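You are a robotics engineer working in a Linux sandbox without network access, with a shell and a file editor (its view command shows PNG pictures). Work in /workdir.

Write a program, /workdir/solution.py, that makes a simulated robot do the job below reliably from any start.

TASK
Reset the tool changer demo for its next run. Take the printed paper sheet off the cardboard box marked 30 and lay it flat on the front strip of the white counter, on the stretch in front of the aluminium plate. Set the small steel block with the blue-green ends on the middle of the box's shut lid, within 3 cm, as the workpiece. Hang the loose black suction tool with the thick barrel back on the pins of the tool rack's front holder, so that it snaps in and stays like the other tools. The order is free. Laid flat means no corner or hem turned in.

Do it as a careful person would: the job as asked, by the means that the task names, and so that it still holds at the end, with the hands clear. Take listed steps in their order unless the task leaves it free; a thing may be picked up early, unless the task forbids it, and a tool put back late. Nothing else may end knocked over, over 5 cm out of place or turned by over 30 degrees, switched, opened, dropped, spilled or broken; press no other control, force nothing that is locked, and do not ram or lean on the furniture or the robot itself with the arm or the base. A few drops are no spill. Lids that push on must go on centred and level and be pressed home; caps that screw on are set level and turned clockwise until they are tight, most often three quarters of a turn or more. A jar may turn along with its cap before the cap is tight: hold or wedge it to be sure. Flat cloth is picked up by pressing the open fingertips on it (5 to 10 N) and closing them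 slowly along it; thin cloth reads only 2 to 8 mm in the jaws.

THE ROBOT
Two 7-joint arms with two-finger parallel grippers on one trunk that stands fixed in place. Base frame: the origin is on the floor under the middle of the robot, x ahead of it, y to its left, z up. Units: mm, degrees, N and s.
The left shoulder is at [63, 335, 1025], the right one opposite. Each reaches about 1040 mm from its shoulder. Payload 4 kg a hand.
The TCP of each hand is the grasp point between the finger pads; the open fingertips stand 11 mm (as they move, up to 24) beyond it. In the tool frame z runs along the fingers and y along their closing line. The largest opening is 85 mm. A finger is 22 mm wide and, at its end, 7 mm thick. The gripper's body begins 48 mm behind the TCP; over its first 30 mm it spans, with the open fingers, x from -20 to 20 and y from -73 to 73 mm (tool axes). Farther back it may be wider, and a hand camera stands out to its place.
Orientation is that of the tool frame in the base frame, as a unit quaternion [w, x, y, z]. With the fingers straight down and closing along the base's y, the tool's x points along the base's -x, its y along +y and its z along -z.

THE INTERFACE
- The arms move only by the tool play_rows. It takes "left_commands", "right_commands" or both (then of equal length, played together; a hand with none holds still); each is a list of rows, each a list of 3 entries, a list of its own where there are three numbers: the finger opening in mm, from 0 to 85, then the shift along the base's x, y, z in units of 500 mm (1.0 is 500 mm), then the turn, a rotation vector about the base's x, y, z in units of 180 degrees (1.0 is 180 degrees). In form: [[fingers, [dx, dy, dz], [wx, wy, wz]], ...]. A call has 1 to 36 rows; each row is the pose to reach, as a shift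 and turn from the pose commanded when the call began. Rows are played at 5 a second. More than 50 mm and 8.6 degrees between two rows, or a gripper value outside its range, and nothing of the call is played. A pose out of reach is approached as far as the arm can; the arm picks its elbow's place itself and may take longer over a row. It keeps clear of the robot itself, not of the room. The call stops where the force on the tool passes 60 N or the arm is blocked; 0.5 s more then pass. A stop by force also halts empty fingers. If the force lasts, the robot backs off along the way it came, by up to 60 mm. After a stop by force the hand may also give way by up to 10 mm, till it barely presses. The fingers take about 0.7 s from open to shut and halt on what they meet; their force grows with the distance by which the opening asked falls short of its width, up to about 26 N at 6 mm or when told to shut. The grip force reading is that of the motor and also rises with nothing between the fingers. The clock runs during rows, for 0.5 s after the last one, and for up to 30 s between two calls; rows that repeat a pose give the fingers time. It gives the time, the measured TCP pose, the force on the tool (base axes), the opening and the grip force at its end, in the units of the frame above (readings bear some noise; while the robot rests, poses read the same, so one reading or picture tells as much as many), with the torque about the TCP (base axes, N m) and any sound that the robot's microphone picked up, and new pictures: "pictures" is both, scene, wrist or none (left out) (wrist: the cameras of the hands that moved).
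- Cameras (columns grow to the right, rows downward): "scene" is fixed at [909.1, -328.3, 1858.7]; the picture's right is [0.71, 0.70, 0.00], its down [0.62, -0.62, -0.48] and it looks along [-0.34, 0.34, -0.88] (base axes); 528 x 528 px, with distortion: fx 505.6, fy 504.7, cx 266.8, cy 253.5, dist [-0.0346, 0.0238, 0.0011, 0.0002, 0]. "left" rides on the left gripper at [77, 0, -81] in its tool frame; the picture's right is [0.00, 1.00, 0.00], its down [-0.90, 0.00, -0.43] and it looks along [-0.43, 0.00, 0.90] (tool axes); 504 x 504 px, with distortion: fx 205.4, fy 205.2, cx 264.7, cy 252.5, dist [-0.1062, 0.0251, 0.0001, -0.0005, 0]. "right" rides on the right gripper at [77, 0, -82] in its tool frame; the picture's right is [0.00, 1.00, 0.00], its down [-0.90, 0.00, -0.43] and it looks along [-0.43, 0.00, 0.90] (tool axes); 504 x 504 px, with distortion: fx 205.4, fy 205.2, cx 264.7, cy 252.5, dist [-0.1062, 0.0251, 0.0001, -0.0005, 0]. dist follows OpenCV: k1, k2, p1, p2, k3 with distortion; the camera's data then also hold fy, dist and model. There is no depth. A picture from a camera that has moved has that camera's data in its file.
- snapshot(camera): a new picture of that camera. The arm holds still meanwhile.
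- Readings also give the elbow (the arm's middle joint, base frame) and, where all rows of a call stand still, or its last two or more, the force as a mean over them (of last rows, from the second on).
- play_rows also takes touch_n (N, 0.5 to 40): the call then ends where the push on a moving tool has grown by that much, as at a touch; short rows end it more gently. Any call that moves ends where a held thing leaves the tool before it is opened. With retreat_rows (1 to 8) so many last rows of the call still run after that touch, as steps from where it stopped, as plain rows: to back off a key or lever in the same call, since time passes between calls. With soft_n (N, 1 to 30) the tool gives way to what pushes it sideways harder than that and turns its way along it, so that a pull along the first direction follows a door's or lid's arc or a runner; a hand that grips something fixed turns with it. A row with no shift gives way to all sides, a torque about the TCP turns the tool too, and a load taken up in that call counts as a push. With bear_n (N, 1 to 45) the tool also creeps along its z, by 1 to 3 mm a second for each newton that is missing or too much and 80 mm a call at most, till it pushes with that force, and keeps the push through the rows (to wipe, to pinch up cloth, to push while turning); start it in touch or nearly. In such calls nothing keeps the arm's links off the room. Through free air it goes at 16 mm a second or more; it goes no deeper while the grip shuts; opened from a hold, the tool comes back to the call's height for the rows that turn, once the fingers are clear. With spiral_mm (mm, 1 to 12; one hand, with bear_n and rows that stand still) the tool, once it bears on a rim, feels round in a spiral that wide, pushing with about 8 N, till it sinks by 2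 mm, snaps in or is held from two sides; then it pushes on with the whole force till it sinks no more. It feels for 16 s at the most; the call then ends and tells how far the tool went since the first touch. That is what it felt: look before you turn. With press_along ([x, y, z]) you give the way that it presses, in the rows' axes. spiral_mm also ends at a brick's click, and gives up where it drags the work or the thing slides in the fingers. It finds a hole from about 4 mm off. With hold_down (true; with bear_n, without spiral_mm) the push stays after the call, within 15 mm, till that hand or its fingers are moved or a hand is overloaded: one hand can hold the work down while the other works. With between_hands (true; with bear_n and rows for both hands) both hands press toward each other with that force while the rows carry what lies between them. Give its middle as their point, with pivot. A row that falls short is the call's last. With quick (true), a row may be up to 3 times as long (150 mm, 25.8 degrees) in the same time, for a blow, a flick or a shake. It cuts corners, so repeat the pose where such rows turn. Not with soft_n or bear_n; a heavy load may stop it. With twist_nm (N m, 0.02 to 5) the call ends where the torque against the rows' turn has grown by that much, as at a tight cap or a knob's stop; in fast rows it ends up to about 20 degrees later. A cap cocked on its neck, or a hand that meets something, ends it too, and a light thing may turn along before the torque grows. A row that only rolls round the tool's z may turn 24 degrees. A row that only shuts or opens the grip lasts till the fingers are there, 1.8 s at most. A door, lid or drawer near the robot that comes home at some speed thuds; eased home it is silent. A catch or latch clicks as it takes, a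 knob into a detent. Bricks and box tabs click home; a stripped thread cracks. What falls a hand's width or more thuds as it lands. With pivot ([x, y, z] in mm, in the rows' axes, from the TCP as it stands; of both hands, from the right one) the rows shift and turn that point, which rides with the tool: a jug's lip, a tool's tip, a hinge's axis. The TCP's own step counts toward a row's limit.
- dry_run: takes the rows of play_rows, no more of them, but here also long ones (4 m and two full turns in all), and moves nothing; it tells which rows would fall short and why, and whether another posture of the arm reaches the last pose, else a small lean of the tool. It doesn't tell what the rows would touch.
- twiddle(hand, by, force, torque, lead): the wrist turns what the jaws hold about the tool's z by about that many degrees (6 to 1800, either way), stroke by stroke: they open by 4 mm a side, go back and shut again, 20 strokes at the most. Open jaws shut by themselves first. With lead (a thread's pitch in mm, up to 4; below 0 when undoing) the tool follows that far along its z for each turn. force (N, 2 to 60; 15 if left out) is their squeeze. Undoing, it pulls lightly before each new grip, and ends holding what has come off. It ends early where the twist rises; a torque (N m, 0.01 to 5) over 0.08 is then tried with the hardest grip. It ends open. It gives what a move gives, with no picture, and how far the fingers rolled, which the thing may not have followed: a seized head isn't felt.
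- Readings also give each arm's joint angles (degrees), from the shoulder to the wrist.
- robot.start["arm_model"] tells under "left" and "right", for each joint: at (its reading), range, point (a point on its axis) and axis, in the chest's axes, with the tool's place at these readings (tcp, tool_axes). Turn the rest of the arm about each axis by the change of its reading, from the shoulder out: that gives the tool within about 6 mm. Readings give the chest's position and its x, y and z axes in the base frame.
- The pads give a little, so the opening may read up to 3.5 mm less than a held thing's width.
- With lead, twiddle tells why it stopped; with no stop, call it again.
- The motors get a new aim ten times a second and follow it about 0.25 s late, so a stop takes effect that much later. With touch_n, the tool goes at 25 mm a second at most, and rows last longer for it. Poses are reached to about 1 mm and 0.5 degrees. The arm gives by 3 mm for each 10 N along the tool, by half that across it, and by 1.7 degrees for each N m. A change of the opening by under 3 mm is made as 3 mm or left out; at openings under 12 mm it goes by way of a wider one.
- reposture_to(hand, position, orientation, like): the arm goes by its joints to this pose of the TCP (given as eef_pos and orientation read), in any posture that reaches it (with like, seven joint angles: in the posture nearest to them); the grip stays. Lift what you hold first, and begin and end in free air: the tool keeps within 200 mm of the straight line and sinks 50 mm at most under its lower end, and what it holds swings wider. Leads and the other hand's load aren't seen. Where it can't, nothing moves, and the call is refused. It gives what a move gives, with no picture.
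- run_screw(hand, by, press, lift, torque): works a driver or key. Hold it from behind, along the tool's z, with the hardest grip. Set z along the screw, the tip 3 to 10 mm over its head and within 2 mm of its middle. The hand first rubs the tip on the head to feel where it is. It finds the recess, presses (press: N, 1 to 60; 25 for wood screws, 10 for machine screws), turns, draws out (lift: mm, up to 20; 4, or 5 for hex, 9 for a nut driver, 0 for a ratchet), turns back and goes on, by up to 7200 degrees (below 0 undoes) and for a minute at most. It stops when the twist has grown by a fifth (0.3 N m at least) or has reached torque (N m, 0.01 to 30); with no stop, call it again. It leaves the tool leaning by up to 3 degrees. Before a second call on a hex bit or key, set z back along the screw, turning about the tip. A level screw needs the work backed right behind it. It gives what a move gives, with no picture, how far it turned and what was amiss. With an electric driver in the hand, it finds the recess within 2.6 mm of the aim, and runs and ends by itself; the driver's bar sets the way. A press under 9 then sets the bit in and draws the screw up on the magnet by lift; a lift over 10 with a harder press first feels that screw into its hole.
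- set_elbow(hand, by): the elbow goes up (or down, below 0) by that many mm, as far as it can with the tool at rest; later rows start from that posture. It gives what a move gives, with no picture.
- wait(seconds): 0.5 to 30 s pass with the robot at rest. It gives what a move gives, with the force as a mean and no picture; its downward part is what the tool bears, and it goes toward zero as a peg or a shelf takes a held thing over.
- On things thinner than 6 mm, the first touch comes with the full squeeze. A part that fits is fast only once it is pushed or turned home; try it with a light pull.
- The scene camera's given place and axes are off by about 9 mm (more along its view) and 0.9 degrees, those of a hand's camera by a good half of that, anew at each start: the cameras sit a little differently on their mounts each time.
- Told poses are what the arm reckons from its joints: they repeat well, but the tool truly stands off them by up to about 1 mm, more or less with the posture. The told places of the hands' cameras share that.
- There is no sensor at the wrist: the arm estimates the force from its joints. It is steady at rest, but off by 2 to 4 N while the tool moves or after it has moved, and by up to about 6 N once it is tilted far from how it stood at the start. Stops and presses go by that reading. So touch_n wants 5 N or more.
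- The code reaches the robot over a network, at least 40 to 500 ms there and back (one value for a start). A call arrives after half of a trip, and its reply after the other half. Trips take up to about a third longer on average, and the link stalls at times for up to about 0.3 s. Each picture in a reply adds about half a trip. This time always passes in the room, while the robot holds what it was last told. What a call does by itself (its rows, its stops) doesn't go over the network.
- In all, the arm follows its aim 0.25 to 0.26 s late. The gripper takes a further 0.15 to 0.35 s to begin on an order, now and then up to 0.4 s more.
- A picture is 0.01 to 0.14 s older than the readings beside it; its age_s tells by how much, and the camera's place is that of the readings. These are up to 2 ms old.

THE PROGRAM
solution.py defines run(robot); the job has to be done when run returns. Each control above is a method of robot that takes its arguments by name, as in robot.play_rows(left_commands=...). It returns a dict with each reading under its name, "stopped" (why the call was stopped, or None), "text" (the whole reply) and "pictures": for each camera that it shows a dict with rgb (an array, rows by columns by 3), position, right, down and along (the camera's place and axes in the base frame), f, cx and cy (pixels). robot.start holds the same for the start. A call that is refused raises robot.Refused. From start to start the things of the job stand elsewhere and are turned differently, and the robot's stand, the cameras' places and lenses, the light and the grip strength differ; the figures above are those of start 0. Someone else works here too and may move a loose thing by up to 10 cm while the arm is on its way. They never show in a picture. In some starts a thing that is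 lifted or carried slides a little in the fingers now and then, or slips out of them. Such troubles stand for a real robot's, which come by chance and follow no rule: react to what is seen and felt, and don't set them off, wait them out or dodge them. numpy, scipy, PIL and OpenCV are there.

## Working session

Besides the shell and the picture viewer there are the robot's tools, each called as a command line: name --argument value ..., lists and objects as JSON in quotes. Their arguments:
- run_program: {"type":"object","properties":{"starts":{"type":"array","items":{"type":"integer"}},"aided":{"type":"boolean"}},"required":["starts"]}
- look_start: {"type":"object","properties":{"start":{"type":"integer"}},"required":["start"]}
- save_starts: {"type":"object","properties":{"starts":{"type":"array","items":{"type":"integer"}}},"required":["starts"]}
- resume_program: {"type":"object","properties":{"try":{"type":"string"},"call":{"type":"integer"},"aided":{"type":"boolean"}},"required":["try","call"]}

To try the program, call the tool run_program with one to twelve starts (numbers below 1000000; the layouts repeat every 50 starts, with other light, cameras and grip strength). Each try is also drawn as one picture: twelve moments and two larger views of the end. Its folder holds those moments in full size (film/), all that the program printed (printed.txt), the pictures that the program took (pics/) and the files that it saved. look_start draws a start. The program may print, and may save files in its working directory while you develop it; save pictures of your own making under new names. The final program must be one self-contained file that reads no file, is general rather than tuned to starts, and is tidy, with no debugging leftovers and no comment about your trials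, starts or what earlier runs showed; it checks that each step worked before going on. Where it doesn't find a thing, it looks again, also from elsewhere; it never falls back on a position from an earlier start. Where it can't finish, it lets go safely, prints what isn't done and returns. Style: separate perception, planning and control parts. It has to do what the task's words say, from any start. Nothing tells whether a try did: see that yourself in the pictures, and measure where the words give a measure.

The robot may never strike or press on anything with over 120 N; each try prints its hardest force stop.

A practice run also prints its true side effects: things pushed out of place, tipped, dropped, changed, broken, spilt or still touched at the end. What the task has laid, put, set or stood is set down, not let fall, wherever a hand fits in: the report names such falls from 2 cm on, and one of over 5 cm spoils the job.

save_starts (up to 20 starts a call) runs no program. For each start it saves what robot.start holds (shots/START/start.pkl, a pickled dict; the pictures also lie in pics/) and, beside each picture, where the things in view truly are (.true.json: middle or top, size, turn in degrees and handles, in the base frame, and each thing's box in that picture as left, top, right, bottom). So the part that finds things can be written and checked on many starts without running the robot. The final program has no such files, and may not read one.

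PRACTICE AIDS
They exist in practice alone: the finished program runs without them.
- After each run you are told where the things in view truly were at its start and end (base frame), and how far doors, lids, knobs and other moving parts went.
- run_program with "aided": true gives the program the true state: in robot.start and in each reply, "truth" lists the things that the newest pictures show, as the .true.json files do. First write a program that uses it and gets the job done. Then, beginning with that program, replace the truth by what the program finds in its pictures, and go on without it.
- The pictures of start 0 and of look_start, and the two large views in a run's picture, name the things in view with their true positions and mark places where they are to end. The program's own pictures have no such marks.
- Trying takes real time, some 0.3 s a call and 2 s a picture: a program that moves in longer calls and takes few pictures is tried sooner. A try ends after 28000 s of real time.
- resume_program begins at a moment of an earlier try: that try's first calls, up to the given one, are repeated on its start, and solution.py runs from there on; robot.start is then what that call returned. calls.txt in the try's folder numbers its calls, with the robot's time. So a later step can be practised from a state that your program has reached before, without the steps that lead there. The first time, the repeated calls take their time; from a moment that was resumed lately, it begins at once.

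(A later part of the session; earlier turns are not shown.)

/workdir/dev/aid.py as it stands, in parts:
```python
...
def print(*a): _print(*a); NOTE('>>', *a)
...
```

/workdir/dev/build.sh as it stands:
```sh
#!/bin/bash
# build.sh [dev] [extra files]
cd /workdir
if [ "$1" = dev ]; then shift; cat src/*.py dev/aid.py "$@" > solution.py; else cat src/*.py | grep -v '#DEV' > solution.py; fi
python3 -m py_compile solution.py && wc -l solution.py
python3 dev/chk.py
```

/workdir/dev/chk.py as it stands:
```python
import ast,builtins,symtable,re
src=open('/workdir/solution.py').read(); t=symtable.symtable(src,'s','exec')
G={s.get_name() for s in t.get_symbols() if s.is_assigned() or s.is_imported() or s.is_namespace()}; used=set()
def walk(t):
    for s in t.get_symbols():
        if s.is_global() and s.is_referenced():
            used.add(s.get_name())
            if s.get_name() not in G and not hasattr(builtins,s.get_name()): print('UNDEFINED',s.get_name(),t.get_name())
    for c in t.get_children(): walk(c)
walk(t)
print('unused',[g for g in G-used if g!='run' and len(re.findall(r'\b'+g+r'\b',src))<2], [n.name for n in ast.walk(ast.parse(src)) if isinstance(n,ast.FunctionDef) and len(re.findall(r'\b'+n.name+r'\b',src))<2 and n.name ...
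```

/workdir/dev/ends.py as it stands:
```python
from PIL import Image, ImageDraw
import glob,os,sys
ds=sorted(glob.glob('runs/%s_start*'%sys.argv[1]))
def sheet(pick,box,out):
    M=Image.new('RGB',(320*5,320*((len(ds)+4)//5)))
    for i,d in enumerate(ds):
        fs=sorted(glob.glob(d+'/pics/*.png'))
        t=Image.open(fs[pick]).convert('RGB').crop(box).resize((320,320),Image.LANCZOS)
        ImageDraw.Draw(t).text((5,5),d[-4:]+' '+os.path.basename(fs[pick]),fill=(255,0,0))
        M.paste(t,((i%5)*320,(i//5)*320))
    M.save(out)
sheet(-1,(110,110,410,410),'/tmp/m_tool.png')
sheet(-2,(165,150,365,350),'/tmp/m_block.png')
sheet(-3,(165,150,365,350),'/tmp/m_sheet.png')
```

run_program --starts '[4001,4002,4004,4005,4006,4008,4010,4011,4013,4014,4015,4017]'

```text
start 4001: the program ran to its end; ended at 501 s after 302 calls; force stops 0; side effects: none; picture: runs/043_start4001/film.png
truly, at the start (base frame, mm): printed paper sheet middle [795.0, 145.0, 918.0], its own corners [[741.0, 227.0, 918.0], [742.0, 63.0, 920.0], [849.0, 63.0, 918.0], [848.0, 228.0, 919.0]], 100% lying open; counter front strip top [555.0, 170.0, 850.0], turned -90.0 degrees; small sample block middle [675.0, 3.0, 859.0], turned 76.0 degrees; box top top [796.0, 145.0, 918.0], turned -90.0 degrees; front tool holder middle [823.0, -40.0, 1028.0], turned 87.0 degrees
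truly, at the end (base frame, mm): printed paper sheet middle [567.0, 100.0, 850.0], its own corners [[513.0, 182.0, 851.0], [514.0, 17.0, 853.0], [621.0, 17.0, 850.0], [620.0, 182.0, 851.0]], 100% lying open; counter front strip top [555.0, 170.0, 850.0], turned -90.0 degrees; small sample block middle [796.0, 145.0, 927.0], turned -180.0 degrees; box top top [795.0, 145.0, 918.0], turned -90.0 degrees; front tool holder middle [823.0, -40.0, 1028.0], turned 87.0 degrees; demo flyer middle [535.0, -630.0, 850.0], its own corners [[450.0, -727.0, 850.0], [597.0, -742.0, 850.0], [619.0, -533.0, 850.0], [472.0, -518.0, 850.0]], 100% lying open
truly, parts that move: white cardboard box lid turns from 0 (shut) to 165 (open) degrees: -0 at the start, -0 to -0 on the way, -0 at the end; grey laptop ctrl key slides from 0 (shut) to 2 (open) mm: -0 at the start, -0 to -0 on the way, -0 at the end; grey laptop caps key slides from 0 (shut) to 2 (open) mm: -0 at the start, -0 to -0 on the way, -0 at the end; dark laptop right key slides from 0 (shut) to 2 (open) mm: -0 at the start, -0 to -0 on the way, -0 at the end; dark laptop down key slides from 0 (shut) to 2 (open) mm: -0 at the start, -0 to -0 on the way, -0 at the end; dark laptop end key slides from 0 (shut) to 2 (open) mm: -0 at the start, -0 to -0 on the way, -0 at the end; dark laptop up key slides from 0 (shut) to 2 (open) mm: -0 at the start, -0 to -0 on the way, -0 at the end; dark laptop left key slides from 0 (shut) to 2 (open) mm: -0 at the start, -0 to -0 on the way, -0 at the end
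Setback: stopped in row 10 (left hand): the held thing left the tool; the commanded pose is now the measured one.
Setback: the block is no longer where it was.
Setback: stopped in row 6 (left hand): the held thing left the tool; the commanded pose is now the measured one.
Setback: stopped in row 8 (left hand): the held thing left the tool; the commanded pose is now the measured one.
Setback: stopped in row 15 (left hand): the held thing left the tool; the commanded pose is now the measured one.
Done: the sheet is laid flat on the counter's front strip
Done: the block is set on the middle of the box's lid
Done: the suction tool is snapped onto the rack's front holder

start 4002: the program ran to its end; ended at 1284 s after 950 calls; force stops 0; side effects: none; picture: runs/043_start4002/film.png
truly, at the start (base frame, mm): printed paper sheet middle [845.0, 95.0, 918.0], its own corners [[791.0, 177.0, 918.0], [792.0, 13.0, 920.0], [899.0, 13.0, 918.0], [898.0, 178.0, 919.0]], 100% lying open; counter front strip top [605.0, 120.0, 850.0], turned -90.0 degrees; small sample block middle [659.0, -365.0, 859.0], turned -138.0 degrees; box top top [846.0, 95.0, 918.0], turned -90.0 degrees; front tool holder middle [873.0, -90.0, 1028.0], turned 87.0 degrees
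truly, at the end (base frame, mm): printed paper sheet middle [616.0, 51.0, 850.0], its own corners [[563.0, 133.0, 850.0], [563.0, -32.0, 853.0], [670.0, -32.0, 850.0], [670.0, 133.0, 851.0]], 100% lying open; counter front strip top [605.0, 120.0, 850.0], turned -90.0 degrees; small sample block middle [846.0, 95.0, 927.0], turned -180.0 degrees; box top top [845.0, 95.0, 918.0], turned -90.0 degrees; front tool holder middle [873.0, -90.0, 1028.0], turned 87.0 degrees
truly, parts that move: white cardboard box lid turns from 0 (shut) to 165 (open) degrees: -0 at the start, -0 to -0 on the way, -0 at the end; grey laptop ctrl key slides from 0 (shut) to 2 (open) mm: -0 at the start, -0 to -0 on the way, -0 at the end; dark laptop right key slides from 0 (shut) to 2 (open) mm: -0 at the start, -0 to -0 on the way, -0 at the end; dark laptop end key slides from 0 (shut) to 2 (open) mm: -0 at the start, -0 to -0 on the way, -0 at the end; dark laptop down key slides from 0 (shut) to 2 (open) mm: -0 at the start, -0 to -0 on the way, -0 at the end; dark laptop up key slides from 0 (shut) to 2 (open) mm: -0 at the start, -0 to -0 on the way, -0 at the end; dark laptop left key slides from 0 (shut) to 2 (open) mm: -0 at the start, -0 to -0 on the way, -0 at the end; dark laptop pgdn key slides from 0 (shut) to 2 (open) mm: -0 at the start, -0 to -0 on the way, -0 at the end
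Setback: a pose was out of reach.
Setback: a pose was out of reach.
Setback: a pose was out of reach.
Setback: a pose was out of reach.
Setback: a pose was out of reach.
Setback: a pose was out of reach.
Setback: a pose was out of reach.
Setback: a pose was out of reach.
Setback: a pose was out of reach.
Setback: a pose was out of reach.
Setback: a pose was out of reach.
Setback: a pose was out of reach.
Setback: a pose was out of reach.
Setback: a pose was out of reach.
Setback: a pose was out of reach.
Setback: a pose was out of reach.
Setback: a pose was out of reach.
Done: the sheet is laid flat on the counter's front strip
Done: the block is set on the middle of the box's lid
Done: the suction tool is snapped onto the rack's front holder

start 4004: the program ran to its end; ended at 481 s after 251 calls; force stops 0; side effects: none; picture: runs/043_start4004/film.png
truly, at the start (base frame, mm): printed paper sheet middle [845.0, 145.0, 918.0], its own corners [[791.0, 227.0, 918.0], [792.0, 63.0, 920.0], [899.0, 63.0, 918.0], [898.0, 228.0, 919.0]], 100% lying open; counter front strip top [605.0, 170.0, 850.0], turned -90.0 degrees; small sample block middle [534.0, -396.0, 859.0], turned 79.0 degrees; box top top [846.0, 145.0, 918.0], turned -90.0 degrees; front tool holder middle [873.0, -40.0, 1028.0], turned 87.0 degrees
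truly, at the end (base frame, mm): printed paper sheet middle [617.0, 101.0, 850.0], its own corners [[564.0, 184.0, 851.0], [563.0, 19.0, 853.0], [670.0, 18.0, 850.0], [671.0, 183.0, 851.0]], 100% lying open; counter front strip top [605.0, 170.0, 850.0], turned -90.0 degrees; small sample block middle [846.0, 145.0, 927.0], turned 180.0 degrees; box top top [845.0, 145.0, 918.0], turned -90.0 degrees; front tool holder middle [873.0, -40.0, 1028.0], turned 87.0 degrees; demo flyer middle [585.0, -630.0, 850.0], its own corners [[500.0, -727.0, 850.0], [647.0, -742.0, 850.0], [669.0, -533.0, 850.0], [522.0, -518.0, 850.0]], 100% lying open
truly, parts that move: white cardboard box lid turns from 0 (shut) to 165 (open) degrees: -0 at the start, -0 to -0 on the way, -0 at the end; grey laptop ctrl key slides from 0 (shut) to 2 (open) mm: -0 at the start, -0 to -0 on the way, -0 at the end; grey laptop shift key slides from 0 (shut) to 2 (open) mm: -0 at the start, -0 to -0 on the way, -0 at the end; grey laptop caps key slides from 0 (shut) to 2 (open) mm: -0 at the start, -0 to -0 on the way, -0 at the end; dark laptop right key slides from 0 (shut) to 2 (open) mm: -0 at the start, -0 to -0 on the way, -0 at the end; dark laptop down key slides from 0 (shut) to 2 (open) mm: -0 at the start, -0 to -0 on the way, -0 at the end; dark laptop end key slides from 0 (shut) to 2 (open) mm: -0 at the start, -0 to -0 on the way, -0 at the end; dark laptop up key slides from 0 (shut) to 2 (open) mm: -0 at the start, -0 to -0 on the way, -0 at the end
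Setback: stopped in row 10 (left hand): the held thing left the tool; the commanded pose is now the measured one.
Setback: stopped in row 22 (left hand): the held thing left the tool; the commanded pose is now the measured one.
Done: the sheet is laid flat on the counter's front strip
Done: the block is set on the middle of the box's lid
Done: the suction tool is snapped onto the rack's front holder

start 4005: the program ran to its end; ended at 384 s after 206 calls; force stops 0; side effects: none; picture: runs/043_start4005/film.png
truly, at the start (base frame, mm): printed paper sheet middle [795.0, 145.0, 918.0], its own corners [[741.0, 227.0, 918.0], [742.0, 63.0, 920.0], [849.0, 63.0, 918.0], [848.0, 228.0, 919.0]], 100% lying open; counter front strip top [555.0, 170.0, 850.0], turned -90.0 degrees; small sample block middle [454.0, -190.0, 859.0], turned -71.0 degrees; box top top [796.0, 145.0, 918.0], turned -90.0 degrees; front tool holder middle [823.0, -40.0, 1028.0], turned 87.0 degrees
truly, at the end (base frame, mm): printed paper sheet middle [567.0, 101.0, 850.0], its own corners [[513.0, 183.0, 850.0], [514.0, 18.0, 852.0], [621.0, 18.0, 850.0], [620.0, 183.0, 851.0]], 100% lying open; counter front strip top [555.0, 170.0, 850.0], turned -90.0 degrees; small sample block middle [795.0, 145.0, 927.0], turned 0.0 degrees; box top top [795.0, 145.0, 918.0], turned -90.0 degrees; front tool holder middle [823.0, -40.0, 1028.0], turned 87.0 degrees; demo flyer middle [535.0, -630.0, 850.0], its own corners [[450.0, -727.0, 850.0], [597.0, -742.0, 850.0], [619.0, -533.0, 850.0], [472.0, -518.0, 850.0]], 100% lying open
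truly, parts that move: white cardboard box lid turns from 0 (shut) to 165 (open) degrees: -0 at the start, -0 to -0 on the way, -0 at the end; grey laptop ctrl key slides from 0 (shut) to 2 (open) mm: -0 at the start, -0 to -0 on the way, -0 at the end; grey laptop caps key slides from 0 (shut) to 2 (open) mm: -0 at the start, -0 to -0 on the way, -0 at the end; dark laptop right key slides from 0 (shut) to 2 (open) mm: -0 at the start, -0 to -0 on the way, -0 at the end; dark laptop down key slides from 0 (shut) to 2 (open) mm: -0 at the start, -0 to -0 on the way, -0 at the end; dark laptop end key slides from 0 (shut) to 2 (open) mm: -0 at the start, -0 to -0 on the way, -0 at the end; dark laptop up key slides from 0 (shut) to 2 (open) mm: -0 at the start, -0 to -0 on the way, -0 at the end; dark laptop left key slides from 0 (shut) to 2 (open) mm: -0 at the start, -0 to -0 on the way, -0 at the end
Done: the sheet is laid flat on the counter's front strip
Done: the block is set on the middle of the box's lid
Done: the suction tool is snapped onto the rack's front holder

start 4006: the program ran to its end; ended at 407 s after 231 calls; force stops 0; side effects: none; picture: runs/043_start4006/film.png
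truly, at the start (base frame, mm): printed paper sheet middle [845.0, 95.0, 918.0], its own corners [[791.0, 177.0, 918.0], [792.0, 13.0, 920.0], [899.0, 13.0, 918.0], [898.0, 178.0, 919.0]], 100% lying open; counter front strip top [605.0, 120.0, 850.0], turned -90.0 degrees; small sample block middle [731.0, 70.0, 859.0], turned -22.0 degrees; box top top [846.0, 95.0, 918.0], turned -90.0 degrees; front tool holder middle [873.0, -90.0, 1028.0], turned 87.0 degrees
truly, at the end (base frame, mm): printed paper sheet middle [618.0, 50.0, 850.0], its own corners [[565.0, 133.0, 850.0], [564.0, -32.0, 852.0], [671.0, -32.0, 850.0], [672.0, 132.0, 851.0]], 100% lying open; counter front strip top [605.0, 120.0, 850.0], turned -90.0 degrees; small sample block middle [845.0, 95.0, 927.0], turned 0.0 degrees; box top top [846.0, 95.0, 918.0], turned -90.0 degrees; front tool holder middle [873.0, -90.0, 1028.0], turned 87.0 degrees
truly, parts that move: white cardboard box lid turns from 0 (shut) to 165 (open) degrees: -0 at the start, -0 to -0 on the way, -0 at the end; grey laptop ctrl key slides from 0 (shut) to 2 (open) mm: -0 at the start, -0 to -0 on the way, -0 at the end; grey laptop shift key slides from 0 (shut) to 2 (open) mm: -0 at the start, -0 to -0 on the way, -0 at the end; grey laptop caps key slides from 0 (shut) to 2 (open) mm: -0 at the start, -0 to -0 on the way, -0 at the end; dark laptop right key slides from 0 (shut) to 2 (open) mm: -0 at the start, -0 to -0 on the way, -0 at the end; dark laptop down key slides from 0 (shut) to 2 (open) mm: -0 at the start, -0 to -0 on the way, -0 at the end; dark laptop end key slides from 0 (shut) to 2 (open) mm: -0 at the start, -0 to -0 on the way, -0 at the end; dark laptop up key slides from 0 (shut)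 to 2 (open) mm: -0 at the start, -0 to -0 on the way, -0 at the end
Done: the sheet is laid flat on the counter's front strip
Done: the block is set on the middle of the box's lid
Done: the suction tool is snapped onto the rack's front holder

start 4008: the program ran to its end; ended at 408 s after 212 calls; force stops 0; side effects: none; picture: runs/043_start4008/film.png
truly, at the start (base frame, mm): printed paper sheet middle [845.0, 95.0, 918.0], its own corners [[791.0, 177.0, 918.0], [792.0, 13.0, 920.0], [899.0, 13.0, 918.0], [898.0, 178.0, 919.0]], 100% lying open; counter front strip top [605.0, 120.0, 850.0], turned -90.0 degrees; small sample block middle [602.0, -275.0, 859.0], turned 81.0 degrees; box top top [846.0, 95.0, 918.0], turned -90.0 degrees; front tool holder middle [873.0, -90.0, 1028.0], turned 87.0 degrees
truly, at the end (base frame, mm): printed paper sheet middle [615.0, 50.0, 850.0], its own corners [[562.0, 133.0, 850.0], [562.0, -32.0, 852.0], [669.0, -32.0, 850.0], [669.0, 133.0, 851.0]], 100% lying open; counter front strip top [605.0, 120.0, 850.0], turned -90.0 degrees; small sample block middle [845.0, 94.0, 927.0], turned 179.0 degrees; box top top [845.0, 95.0, 918.0], turned -90.0 degrees; front tool holder middle [873.0, -90.0, 1028.0], turned 87.0 degrees
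truly, parts that move: white cardboard box lid turns from 0 (shut) to 165 (open) degrees: -0 at the start, -0 to -0 on the way, -0 at the end; grey laptop ctrl key slides from 0 (shut) to 2 (open) mm: -0 at the start, -0 to -0 on the way, -0 at the end; grey laptop caps key slides from 0 (shut) to 2 (open) mm: -0 at the start, -0 to -0 on the way, -0 at the end; dark laptop right key slides from 0 (shut) to 2 (open) mm: -0 at the start, -0 to -0 on the way, -0 at the end; dark laptop down key slides from 0 (shut) to 2 (open) mm: -0 at the start, -0 to -0 on the way, -0 at the end; dark laptop end key slides from 0 (shut) to 2 (open) mm: -0 at the start, -0 to -0 on the way, -0 at the end; dark laptop up key slides from 0 (shut) to 2 (open) mm: -0 at the start, -0 to -0 on the way, -0 at the end; dark laptop left key slides from 0 (shut) to 2 (open) mm: -0 at the start, -0 to -0 on the way, -0 at the end
Done: the sheet is laid flat on the counter's front strip
Done: the block is set on the middle of the box's lid
Done: the suction tool is snapped onto the rack's front holder

start 4010: the program ran to its end; ended at 371 s after 210 calls; force stops 0; side effects: none; picture: runs/043_start4010/film.png
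truly, at the start (base frame, mm): printed paper sheet middle [795.0, 95.0, 918.0], its own corners [[741.0, 177.0, 918.0], [742.0, 13.0, 920.0], [849.0, 13.0, 918.0], [848.0, 178.0, 919.0]], 100% lying open; counter front strip top [555.0, 120.0, 850.0], turned -90.0 degrees; small sample block middle [534.0, -272.0, 859.0], turned 43.0 degrees; box top top [796.0, 95.0, 918.0], turned -90.0 degrees; front tool holder middle [823.0, -90.0, 1028.0], turned 87.0 degrees
truly, at the end (base frame, mm): printed paper sheet middle [567.0, 50.0, 850.0], its own corners [[513.0, 132.0, 850.0], [513.0, -33.0, 853.0], [620.0, -33.0, 850.0], [620.0, 132.0, 851.0]], 100% lying open; counter front strip top [555.0, 120.0, 850.0], turned -90.0 degrees; small sample block middle [795.0, 95.0, 927.0], turned 0.0 degrees; box top top [795.0, 95.0, 918.0], turned -90.0 degrees; front tool holder middle [823.0, -90.0, 1028.0], turned 87.0 degrees; demo flyer middle [535.0, -680.0, 850.0], its own corners [[450.0, -777.0, 850.0], [597.0, -792.0, 850.0], [619.0, -583.0, 850.0], [472.0, -568.0, 850.0]], 100% lying open
truly, parts that move: white cardboard box lid turns from 0 (shut) to 165 (open) degrees: -0 at the start, -0 to -0 on the way, -0 at the end; grey laptop ctrl key slides from 0 (shut) to 2 (open) mm: -0 at the start, -0 to -0 on the way, -0 at the end; grey laptop grave key slides from 0 (shut) to 2 (open) mm: -0 at the start, -0 to -0 on the way, -0 at the end; dark laptop right key slides from 0 (shut) to 2 (open) mm: -0 at the start, -0 to -0 on the way, -0 at the end; dark laptop down key slides from 0 (shut) to 2 (open) mm: -0 at the start, -0 to -0 on the way, -0 at the end; dark laptop end key slides from 0 (shut) to 2 (open) mm: -0 at the start, -0 to -0 on the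 way, -0 at the end; dark laptop up key slides from 0 (shut) to 2 (open) mm: -0 at the start, -0 to -0 on the way, -0 at the end; dark laptop left key slides from 0 (shut) to 2 (open) mm: -0 at the start, -0 to -0 on the way, -0 at the end
Done: the sheet is laid flat on the counter's front strip
Done: the block is set on the middle of the box's lid
Done: the suction tool is snapped onto the rack's front holder

start 4011: the program ran to its end; ended at 396 s after 209 calls; force stops 0; side effects: none; picture: runs/043_start4011/film.png
truly, at the start (base frame, mm): printed paper sheet middle [795.0, 145.0, 918.0], its own corners [[741.0, 227.0, 918.0], [742.0, 63.0, 920.0], [849.0, 63.0, 918.0], [848.0, 228.0, 919.0]], 100% lying open; counter front strip top [555.0, 170.0, 850.0], turned -90.0 degrees; small sample block middle [582.0, -369.0, 859.0], turned -113.0 degrees; box top top [796.0, 145.0, 918.0], turned -90.0 degrees; front tool holder middle [823.0, -40.0, 1028.0], turned 87.0 degrees
truly, at the end (base frame, mm): printed paper sheet middle [566.0, 100.0, 850.0], its own corners [[512.0, 182.0, 851.0], [513.0, 17.0, 853.0], [620.0, 18.0, 850.0], [619.0, 183.0, 851.0]], 100% lying open; counter front strip top [555.0, 170.0, 850.0], turned -90.0 degrees; small sample block middle [795.0, 145.0, 927.0], turned 15.0 degrees; box top top [795.0, 145.0, 918.0], turned -90.0 degrees; front tool holder middle [823.0, -40.0, 1028.0], turned 87.0 degrees; demo flyer middle [535.0, -630.0, 850.0], its own corners [[450.0, -727.0, 850.0], [597.0, -742.0, 850.0], [619.0, -533.0, 850.0], [472.0, -518.0, 850.0]], 100% lying open
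truly, parts that move: white cardboard box lid turns from 0 (shut) to 165 (open) degrees: -0 at the start, -0 to -0 on the way, -0 at the end; grey laptop ctrl key slides from 0 (shut) to 2 (open) mm: -0 at the start, -0 to -0 on the way, -0 at the end; grey laptop shift key slides from 0 (shut) to 2 (open) mm: -0 at the start, -0 to -0 on the way, -0 at the end; grey laptop caps key slides from 0 (shut) to 2 (open) mm: -0 at the start, -0 to -0 on the way, -0 at the end; dark laptop right key slides from 0 (shut) to 2 (open) mm: -0 at the start, -0 to -0 on the way, -0 at the end; dark laptop down key slides from 0 (shut) to 2 (open) mm: -0 at the start, -0 to -0 on the way, -0 at the end; dark laptop end key slides from 0 (shut) to 2 (open) mm: -0 at the start, -0 to -0 on the way, -0 at the end; dark laptop up key slides from 0 (shut) to 2 (open) mm: -0 at the start, -0 to -0 on the way, -0 at the end
Done: the sheet is laid flat on the counter's front strip
Done: the block is set on the middle of the box's lid
Done: the suction tool is snapped onto the rack's front holder

start 4013: the program ran to its end; ended at 578 s after 373 calls; force stops 0; side effects: none; picture: runs/043_start4013/film.png
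truly, at the start (base frame, mm): printed paper sheet middle [795.0, 45.0, 918.0], its own corners [[741.0, 127.0, 918.0], [742.0, -37.0, 920.0], [849.0, -37.0, 918.0], [848.0, 128.0, 919.0]], 100% lying open; counter front strip top [555.0, 70.0, 850.0], turned -90.0 degrees; small sample block middle [628.0, -254.0, 859.0], turned -161.0 degrees; box top top [796.0, 45.0, 918.0], turned -90.0 degrees; front tool holder middle [823.0, -140.0, 1028.0], turned 87.0 degrees
truly, at the end (base frame, mm): printed paper sheet middle [572.0, 4.0, 850.0], its own corners [[519.0, 86.0, 850.0], [518.0, -79.0, 852.0], [625.0, -79.0, 850.0], [626.0, 86.0, 851.0]], 100% lying open; counter front strip top [555.0, 70.0, 850.0], turned -90.0 degrees; small sample block middle [796.0, 44.0, 927.0], turned -166.0 degrees; box top top [795.0, 45.0, 918.0], turned -90.0 degrees; front tool holder middle [823.0, -140.0, 1028.0], turned 87.0 degrees
truly, parts that move: white cardboard box lid turns from 0 (shut) to 165 (open) degrees: -0 at the start, -0 to -0 on the way, -0 at the end; grey laptop ctrl key slides from 0 (shut) to 2 (open) mm: -0 at the start, -0 to -0 on the way, -0 at the end; grey laptop caps key slides from 0 (shut) to 2 (open) mm: -0 at the start, -0 to -0 on the way, -0 at the end; dark laptop right key slides from 0 (shut) to 2 (open) mm: -0 at the start, -0 to -0 on the way, -0 at the end; dark laptop down key slides from 0 (shut) to 2 (open) mm: -0 at the start, -0 to -0 on the way, -0 at the end; dark laptop up key slides from 0 (shut) to 2 (open) mm: -0 at the start, -0 to -0 on the way, -0 at the end; dark laptop end key slides from 0 (shut) to 2 (open) mm: -0 at the start, -0 to -0 on the way, -0 at the end; dark laptop left key slides from 0 (shut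) to 2 (open) mm: -0 at the start, -0 to -0 on the way, -0 at the end
Setback: the block is not in the fingers.
Setback: the block is not in the fingers.
Setback: the block is not in the fingers.
Setback: the block is not in the fingers.
Setback: the block is not in the fingers.
Setback: the block is not in the fingers.
Done: the sheet is laid flat on the counter's front strip
Done: the block is set on the middle of the box's lid
Done: the suction tool is snapped onto the rack's front holder

start 4014: the program ran to its end; ended at 418 s after 233 calls; force stops 0; side effects: none; picture: runs/043_start4014/film.png
truly, at the start (base frame, mm): printed paper sheet middle [745.0, 95.0, 918.0], its own corners [[691.0, 177.0, 918.0], [692.0, 13.0, 920.0], [799.0, 13.0, 918.0], [798.0, 178.0, 919.0]], 100% lying open; counter front strip top [505.0, 120.0, 850.0], turned -90.0 degrees; small sample block middle [624.0, 41.0, 859.0], turned 168.0 degrees; box top top [746.0, 95.0, 918.0], turned -90.0 degrees; front tool holder middle [773.0, -90.0, 1028.0], turned 87.0 degrees
truly, at the end (base frame, mm): printed paper sheet middle [516.0, 50.0, 850.0], its own corners [[462.0, 132.0, 850.0], [463.0, -33.0, 853.0], [570.0, -32.0, 850.0], [569.0, 133.0, 851.0]], 100% lying open; counter front strip top [505.0, 120.0, 850.0], turned -90.0 degrees; small sample block middle [746.0, 95.0, 927.0], turned 180.0 degrees; box top top [746.0, 95.0, 918.0], turned -90.0 degrees; front tool holder middle [773.0, -90.0, 1028.0], turned 87.0 degrees; grey laptop network plug middle [695.0, -477.0, 862.0], turned 1.0 degrees; demo flyer middle [485.0, -680.0, 850.0], its own corners [[400.0, -777.0, 850.0], [547.0, -792.0, 850.0], [569.0, -583.0, 850.0],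 [422.0, -568.0, 850.0]], 100% lying open; grey laptop ctrl key middle [722.0, -512.0, 873.0], slid to -0.0 (shut 0.0, open 2.0)
truly, parts that move: white cardboard box lid turns from 0 (shut) to 165 (open) degrees: -0 at the start, -0 to -0 on the way, -0 at the end; grey laptop ctrl key slides from 0 (shut) to 2 (open) mm: -0 at the start, -0 to -0 on the way, -0 at the end; grey laptop caps key slides from 0 (shut) to 2 (open) mm: -0 at the start, -0 to -0 on the way, -0 at the end; grey laptop grave key slides from 0 (shut) to 2 (open) mm: -0 at the start, -0 to -0 on the way, -0 at the end; dark laptop right key slides from 0 (shut) to 2 (open) mm: -0 at the start, -0 to -0 on the way, -0 at the end; dark laptop down key slides from 0 (shut) to 2 (open) mm: -0 at the start, -0 to -0 on the way, -0 at the end; dark laptop up key slides from 0 (shut) to 2 (open) mm: -0 at the start, -0 to -0 on the way, -0 at the end; dark laptop end key slides from 0 (shut) to 2 (open) mm: -0 at the start, -0 to -0 on the way, -0 at the end
Done: the sheet is laid flat on the counter's front strip
Done: the block is set on the middle of the box's lid
Done: the suction tool is snapped onto the rack's front holder

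start 4015: the program ran to its end; ended at 587 s after 280 calls; force stops 0; side effects: none; picture: runs/043_start4015/film.png
truly, at the start (base frame, mm): printed paper sheet middle [795.0, 45.0, 918.0], its own corners [[741.0, 128.0, 918.0], [742.0, -37.0, 920.0], [849.0, -37.0, 918.0], [848.0, 128.0, 919.0]], 100% lying open; counter front strip top [555.0, 70.0, 850.0], turned -90.0 degrees; small sample block middle [458.0, -175.0, 859.0], turned -103.0 degrees; box top top [796.0, 45.0, 918.0], turned -90.0 degrees; front tool holder middle [823.0, -140.0, 1028.0], turned 87.0 degrees
truly, at the end (base frame, mm): printed paper sheet middle [566.0, 2.0, 850.0], its own corners [[512.0, 84.0, 850.0], [512.0, -81.0, 853.0], [619.0, -81.0, 850.0], [619.0, 84.0, 851.0]], 100% lying open; counter front strip top [555.0, 70.0, 850.0], turned -90.0 degrees; small sample block middle [806.0, 42.0, 927.0], turned 0.0 degrees; box top top [795.0, 45.0, 918.0], turned -90.0 degrees; front tool holder middle [823.0, -140.0, 1028.0], turned 87.0 degrees
truly, parts that move: tester power switch turns from -12 (shut) to 12 (open) degrees: 12 at the start, 12 to 12 on the way, 12 at the end; dark laptop ctrl key slides from 0 (shut) to 2 (open) mm: -0 at the start, -0 to -0 on the way, -0 at the end; dark laptop fn key slides from 0 (shut) to 2 (open) mm: -0 at the start, -0 to -0 on the way, -0 at the end; dark laptop menu key slides from 0 (shut) to 2 (open) mm: -0 at the start, -0 to -0 on the way, -0 at the end; dark laptop shift key slides from 0 (shut) to 2 (open) mm: -0 at the start, -0 to -0 on the way, -0 at the end; dark laptop alt key slides from 0 (shut) to 2 (open) mm: -0 at the start, -0 to -0 on the way, -0 at the end; dark laptop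 Z key slides from 0 (shut) to 2 (open) mm: -0 at the start, -0 to -0 on the way, -0 at the end; dark laptop caps key slides from 0 (shut) to 2 (open) mm: -0 at the start, -0 to -0 on the way, -0 at the end
Done: the sheet is laid flat on the counter's front strip
Done: the block is set on the middle of the box's lid
Done: the suction tool is snapped onto the rack's front holder

start 4017: the program ran to its end; ended at 530 s after 242 calls; force stops 0; side effects: none; picture: runs/043_start4017/film.png
truly, at the start (base frame, mm): printed paper sheet middle [745.0, 45.0, 918.0], its own corners [[691.0, 127.0, 918.0], [692.0, -37.0, 920.0], [799.0, -37.0, 918.0], [798.0, 128.0, 919.0]], 100% lying open; counter front strip top [505.0, 70.0, 850.0], turned -90.0 degrees; small sample block middle [494.0, -65.0, 859.0], turned -79.0 degrees; box top top [746.0, 45.0, 918.0], turned -90.0 degrees; front tool holder middle [773.0, -140.0, 1028.0], turned 87.0 degrees
truly, at the end (base frame, mm): printed paper sheet middle [517.0, 0.0, 850.0], its own corners [[463.0, 83.0, 850.0], [464.0, -82.0, 852.0], [571.0, -82.0, 850.0], [570.0, 83.0, 851.0]], 100% lying open; counter front strip top [505.0, 70.0, 850.0], turned -90.0 degrees; small sample block middle [745.0, 45.0, 927.0], turned 180.0 degrees; box top top [745.0, 45.0, 918.0], turned -90.0 degrees; front tool holder middle [773.0, -140.0, 1028.0], turned 87.0 degrees; suction tool middle [770.0, -192.0, 1026.0], turned 87.0 degrees; grey laptop network plug middle [695.0, -527.0, 862.0], turned 1.0 degrees
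truly, parts that move: white cardboard box lid turns from 0 (shut) to 165 (open) degrees: -0 at the start, -0 to -0 on the way, -0 at the end; dark laptop right key slides from 0 (shut) to 2 (open) mm: -0 at the start, -0 to -0 on the way, -0 at the end; dark laptop end key slides from 0 (shut) to 2 (open) mm: -0 at the start, -0 to -0 on the way, -0 at the end; grey laptop ctrl key slides from 0 (shut) to 2 (open) mm: -0 at the start, -0 to -0 on the way, -0 at the end; grey laptop caps key slides from 0 (shut) to 2 (open) mm: -0 at the start, -0 to -0 on the way, -0 at the end; dark laptop down key slides from 0 (shut) to 2 (open) mm: -0 at the start, -0 to -0 on the way, -0 at the end; dark laptop up key slides from 0 (shut) to 2 (open) mm: -0 at the start, -0 to -0 on the way, -0 at the end; dark laptop left key slides from 0 (shut) to 2 (open) mm: -0 at the start, -0 to -0 on the way, -0 at the end
Done: the sheet is laid flat on the counter's front strip
Done: the block is set on the middle of the box's lid
Done: the suction tool is snapped onto the rack's front holder
```

```bash
cd /workdir && python3 dev/ends.py 043 && python3 - <<'E'
from PIL import Image
a=Image.open('/tmp/m_tool.png'); print(a.size)
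E
head -c 600 runs/043_start4002/calls.txt; echo; sed -n '130,215p' runs/043_start4002/calls.txt | cut -c1-110 | head -20; ls runs/043_start4002/pics | grep png | tr '\n' ' ' | cut -c1-900
```

```text
(1600, 960)
1 1.0 s play_rows
2 8.6 s reposture_to
3 8.7 s dry_run
4 11.7 s play_rows
5 11.7 s snapshot
6 13.9 s play_rows
7 21.8 s reposture_to
8 21.9 s dry_run
9 24.8 s play_rows
10 24.9 s snapshot
11 32.9 s dry_run
12 35.9 s play_rows
13 36.0 s dry_run
14 39.0 s play_rows
15 39.1 s snapshot
16 39.5 s dry_run
17 42.1 s play_rows
18 42.1 s snapshot
19 42.5 s dry_run
20 44.9 s play_rows
21 45.0 s snapshot
22 45.4 s dry_run
23 47.4 s play_rows
24 47.4 s snapshot
25 47.9 s dry_run
26 51.7 s play_rows
27 51.8 s snapshot
28 52.1 s dry_run
29 55.6 s play_rows
30 55.7 s dry_run
31 59.1 s play_rows
32 59.1 s sna
130 225.2 s play_rows
131 225.3 s snapshot
132 225.9 s dry_run
133 228.9 s play_rows
134 228.9 s snapshot
135 230.1 s dry_run
136 230.2 s dry_run
137 230.3 s dry_run
138 230.4 s dry_run
139 230.6 s dry_run
140 230.8 s dry_run
141 230.8 s dry_run
142 231.0 s dry_run
143 231.2 s dry_run
144 231.7 s dry_run
145 231.8 s dry_run
146 231.9 s dry_run
147 232.1 s dry_run
148 232.8 s dry_run
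149 232.9 s dry_run
000_left.png 000_right.png 000_scene.png 006_left.png 013_right.png 020_right.png 023_right.png 027_right.png 030_right.png 034_right.png 040_left.png 043_left.png 047_left.png 061_left.png 065_left.png 095_left.png 098_left.png 1008_right.png 107_right.png 111_right.png 154_left.png 160_right.png 163_right.png 331_right.png 357_right.png 360_right.png 364_right.png 368_right.png 394_right.png 397_right.png 400_right.png 405_right.png 430_right.png 434_right.png 437_right.png 441_right.png 467_right.png 470_right.png 473_right.png 477_right.png 503_right.png 506_right.png 509_right.png 513_right.png 538_right.png 542_right.png 545_right.png 549_right.png 574_right.png 577_right.png 580_right.png 585_right.png 611_right.png 614_right.png 617_right.png 621_right.png 646_right.png 649_right.png 652_right.png 656_right.png 681_right.png 684_right.png 688_right.png 692_right.png 717_right.png
```

View /tmp/m_tool.png

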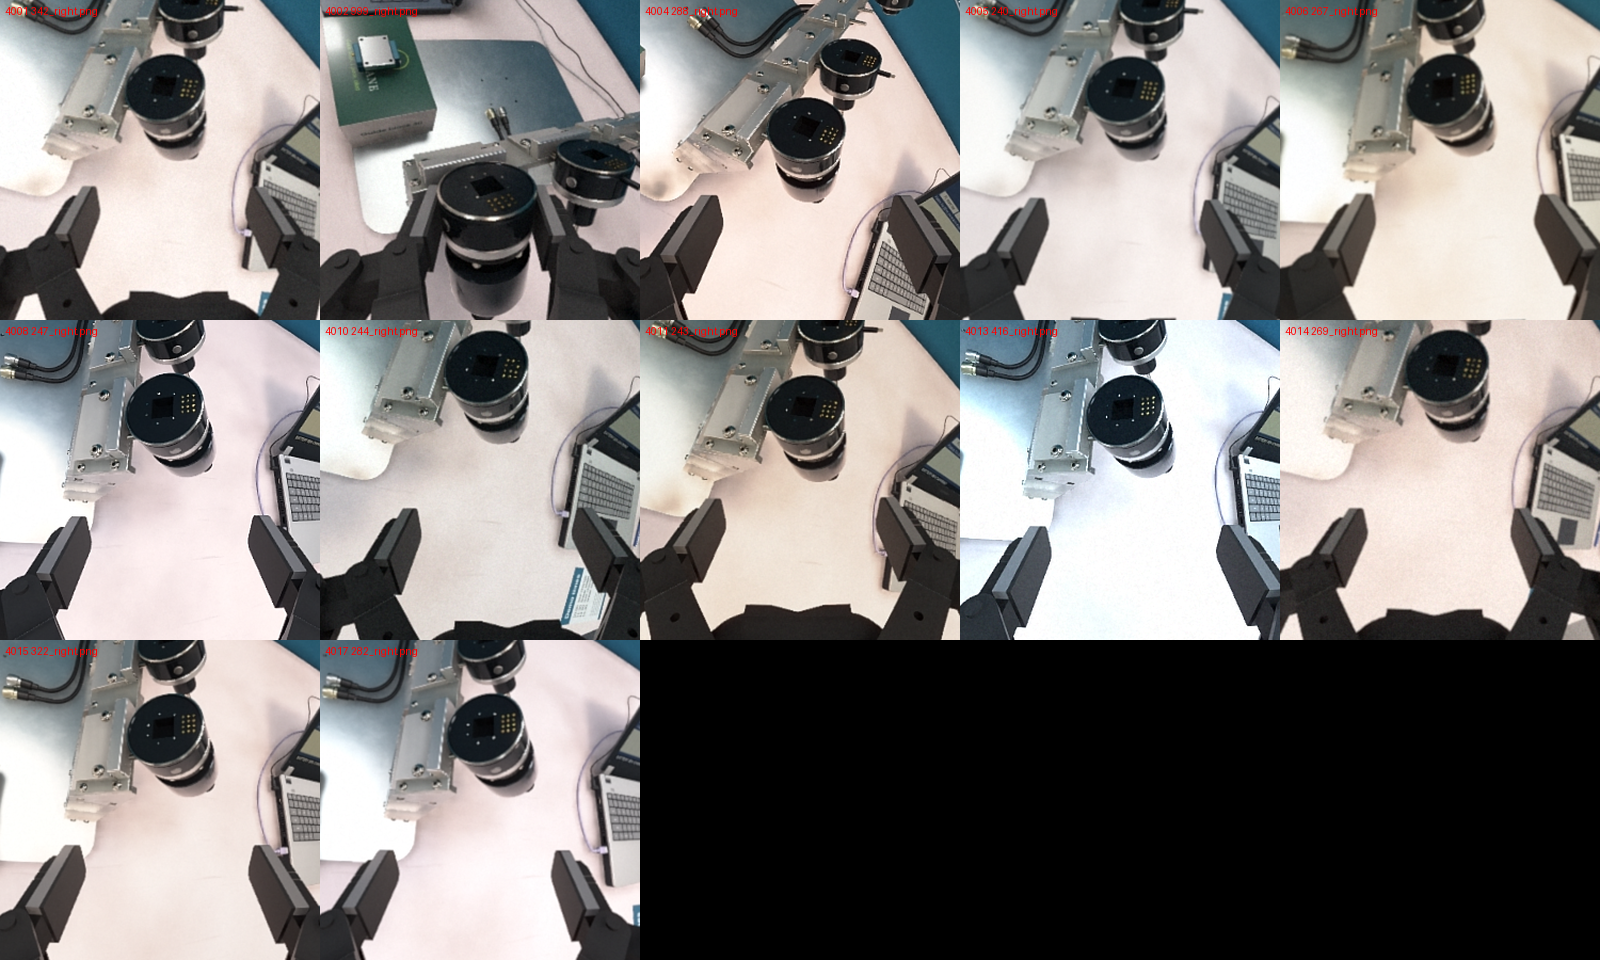

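View /workdir/runs/043_start4002/film.png

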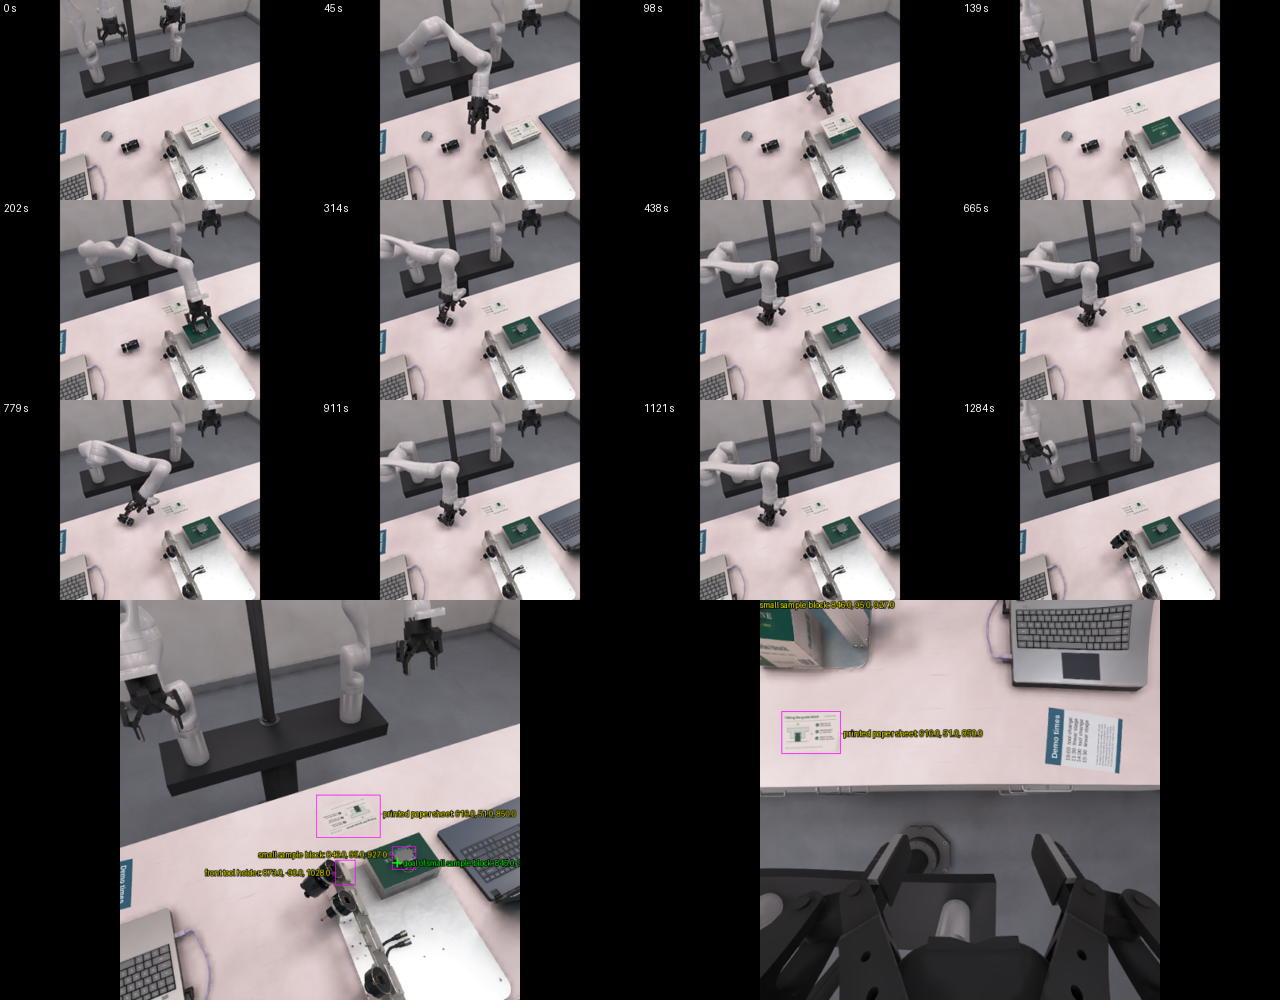

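```bash
cd /workdir && sed -i "s#fs=sorted(glob.glob(d+'/pics/\*.png'))#fs=sorted(glob.glob(d+'/pics/*.png'),key=lambda f:int(os.path.basename(f).split('_')[0]))#" dev/ends.py && dev/build.sh dev && cat dev/seq.py && ls runs/043_start4013/pics | grep png | tr '\n' ' '
```

```text
1533 solution.py
unused [] []
from PIL import Image, ImageDraw
import glob,os,sys
d,lo,hi=sys.argv[1],int(sys.argv[2]),int(sys.argv[3])
fs=[f for f in sorted(glob.glob('runs/%s/pics/*.png'%d)) if lo<=int(os.path.basename(f).split('_')[0])<=hi]
M=Image.new('RGB',(260*6,260*((len(fs)+5)//6)))
for i,f in enumerate(fs):
    t=Image.open(f).convert('RGB').crop((90,70,440,420)).resize((260,260),Image.LANCZOS)
    ImageDraw.Draw(t).text((5,5),os.path.basename(f),fill=(255,0,0))
    M.paste(t,((i%6)*260,(i//6)*260))
M.save('/tmp/seq.png')
000_left.png 000_right.png 000_scene.png 006_left.png 013_right.png 020_right.png 023_right.png 027_right.png 030_right.png 034_right.png 040_left.png 043_left.png 047_left.png 061_left.png 065_left.png 095_left.png 098_left.png 104_right.png 107_right.png 112_right.png 125_left.png 130_right.png 134_right.png 138_right.png 151_left.png 156_right.png 161_right.png 176_left.png 181_right.png 184_right.png 189_right.png 201_left.png 206_right.png 209_right.png 214_right.png 228_left.png 233_right.png 237_right.png 240_right.png 243_right.png 246_right.png 250_right.png 265_left.png 272_right.png 275_right.png 278_right.png 282_right.png 285_right.png 288_right.png 292_right.png 329_left.png 334_right.png 337_right.png 341_right.png 366_right.png 369_right.png 372_right.png 377_right.png 379_right.png 381_right.png 383_right.png 391_right.png 400_right.png 406_left.png 409_left.png 416_right.png 
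```

run_program --starts '[4002,4013]' --aided true

```text
start 4002: the program ran to its end; ended at 1297 s after 962 calls; force stops 0; side effects: none; picture: runs/044_start4002/film.png
truly, at the start (base frame, mm): printed paper sheet middle [845.0, 95.0, 918.0], its own corners [[791.0, 177.0, 918.0], [792.0, 13.0, 920.0], [899.0, 13.0, 918.0], [898.0, 178.0, 919.0]], 100% lying open; counter front strip top [605.0, 120.0, 850.0], turned -90.0 degrees; small sample block middle [659.0, -365.0, 859.0], turned -138.0 degrees; box top top [846.0, 95.0, 918.0], turned -90.0 degrees; front tool holder middle [873.0, -90.0, 1028.0], turned 87.0 degrees
truly, at the end (base frame, mm): printed paper sheet middle [616.0, 51.0, 850.0], its own corners [[563.0, 134.0, 851.0], [562.0, -31.0, 853.0], [669.0, -32.0, 850.0], [670.0, 133.0, 851.0]], 100% lying open; counter front strip top [605.0, 120.0, 850.0], turned -90.0 degrees; small sample block middle [846.0, 95.0, 927.0], turned -180.0 degrees; box top top [845.0, 95.0, 918.0], turned -90.0 degrees; front tool holder middle [873.0, -90.0, 1028.0], turned 87.0 degrees
truly, parts that move: white cardboard box lid turns from 0 (shut) to 165 (open) degrees: -0 at the start, -0 to -0 on the way, -0 at the end; grey laptop ctrl key slides from 0 (shut) to 2 (open) mm: -0 at the start, -0 to -0 on the way, -0 at the end; grey laptop caps key slides from 0 (shut) to 2 (open) mm: -0 at the start, -0 to -0 on the way, -0 at the end; dark laptop right key slides from 0 (shut) to 2 (open) mm: -0 at the start, -0 to -0 on the way, -0 at the end; dark laptop down key slides from 0 (shut) to 2 (open) mm: -0 at the start, -0 to -0 on the way, -0 at the end; dark laptop end key slides from 0 (shut) to 2 (open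) mm: -0 at the start, -0 to -0 on the way, -0 at the end; dark laptop up key slides from 0 (shut) to 2 (open) mm: -0 at the start, -0 to -0 on the way, -0 at the end; dark laptop left key slides from 0 (shut) to 2 (open) mm: -0 at the start, -0 to -0 on the way, -0 at the end
Setback: a pose was out of reach.
Setback: a pose was out of reach.
Setback: a pose was out of reach.
Setback: a pose was out of reach.
Setback: a pose was out of reach.
Setback: a pose was out of reach.
Setback: a pose was out of reach.
Setback: a pose was out of reach.
Setback: a pose was out of reach.
Setback: a pose was out of reach.
Setback: a pose was out of reach.
Setback: a pose was out of reach.
Setback: a pose was out of reach.
Setback: a pose was out of reach.
Setback: a pose was out of reach.
Setback: a pose was out of reach.
Setback: a pose was out of reach.
Done: the sheet is laid flat on the counter's front strip
Done: the block is set on the middle of the box's lid
Done: the suction tool is snapped onto the rack's front holder

start 4013: the program ran to its end; ended at 446 s after 272 calls; force stops 0; side effects: none; picture: runs/044_start4013/film.png
truly, at the start (base frame, mm): printed paper sheet middle [795.0, 45.0, 918.0], its own corners [[741.0, 127.0, 918.0], [742.0, -37.0, 920.0], [849.0, -37.0, 918.0], [848.0, 128.0, 919.0]], 100% lying open; counter front strip top [555.0, 70.0, 850.0], turned -90.0 degrees; small sample block middle [628.0, -254.0, 859.0], turned -161.0 degrees; box top top [796.0, 45.0, 918.0], turned -90.0 degrees; front tool holder middle [823.0, -140.0, 1028.0], turned 87.0 degrees
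truly, at the end (base frame, mm): printed paper sheet middle [571.0, 5.0, 850.0], its own corners [[518.0, 88.0, 850.0], [517.0, -77.0, 852.0], [624.0, -77.0, 850.0], [625.0, 88.0, 851.0]], 100% lying open; counter front strip top [555.0, 70.0, 850.0], turned -90.0 degrees; small sample block middle [796.0, 44.0, 927.0], turned -166.0 degrees; box top top [795.0, 45.0, 918.0], turned -90.0 degrees; front tool holder middle [823.0, -140.0, 1028.0], turned 87.0 degrees
truly, parts that move: white cardboard box lid turns from 0 (shut) to 165 (open) degrees: -0 at the start, -0 to -0 on the way, -0 at the end; grey laptop ctrl key slides from 0 (shut) to 2 (open) mm: -0 at the start, -0 to -0 on the way, -0 at the end; grey laptop caps key slides from 0 (shut) to 2 (open) mm: -0 at the start, -0 to -0 on the way, -0 at the end; dark laptop right key slides from 0 (shut) to 2 (open) mm: -0 at the start, -0 to -0 on the way, -0 at the end; dark laptop down key slides from 0 (shut) to 2 (open) mm: -0 at the start, -0 to -0 on the way, -0 at the end; dark laptop up key slides from 0 (shut) to 2 (open) mm: -0 at the start, -0 to -0 on the way, -0 at the end; dark laptop end key slides from 0 (shut) to 2 (open) mm: -0 at the start, -0 to -0 on the way, -0 at the end; dark laptop left key slides from 0 (shut) to 2 (open) mm: -0 at the start, -0 to -0 on the way, -0 at the end
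Setback: the block is not in the fingers.
Done: the sheet is laid flat on the counter's front strip
Done: the block is set on the middle of the box's lid
Done: the suction tool is snapped onto the rack's front holder
```

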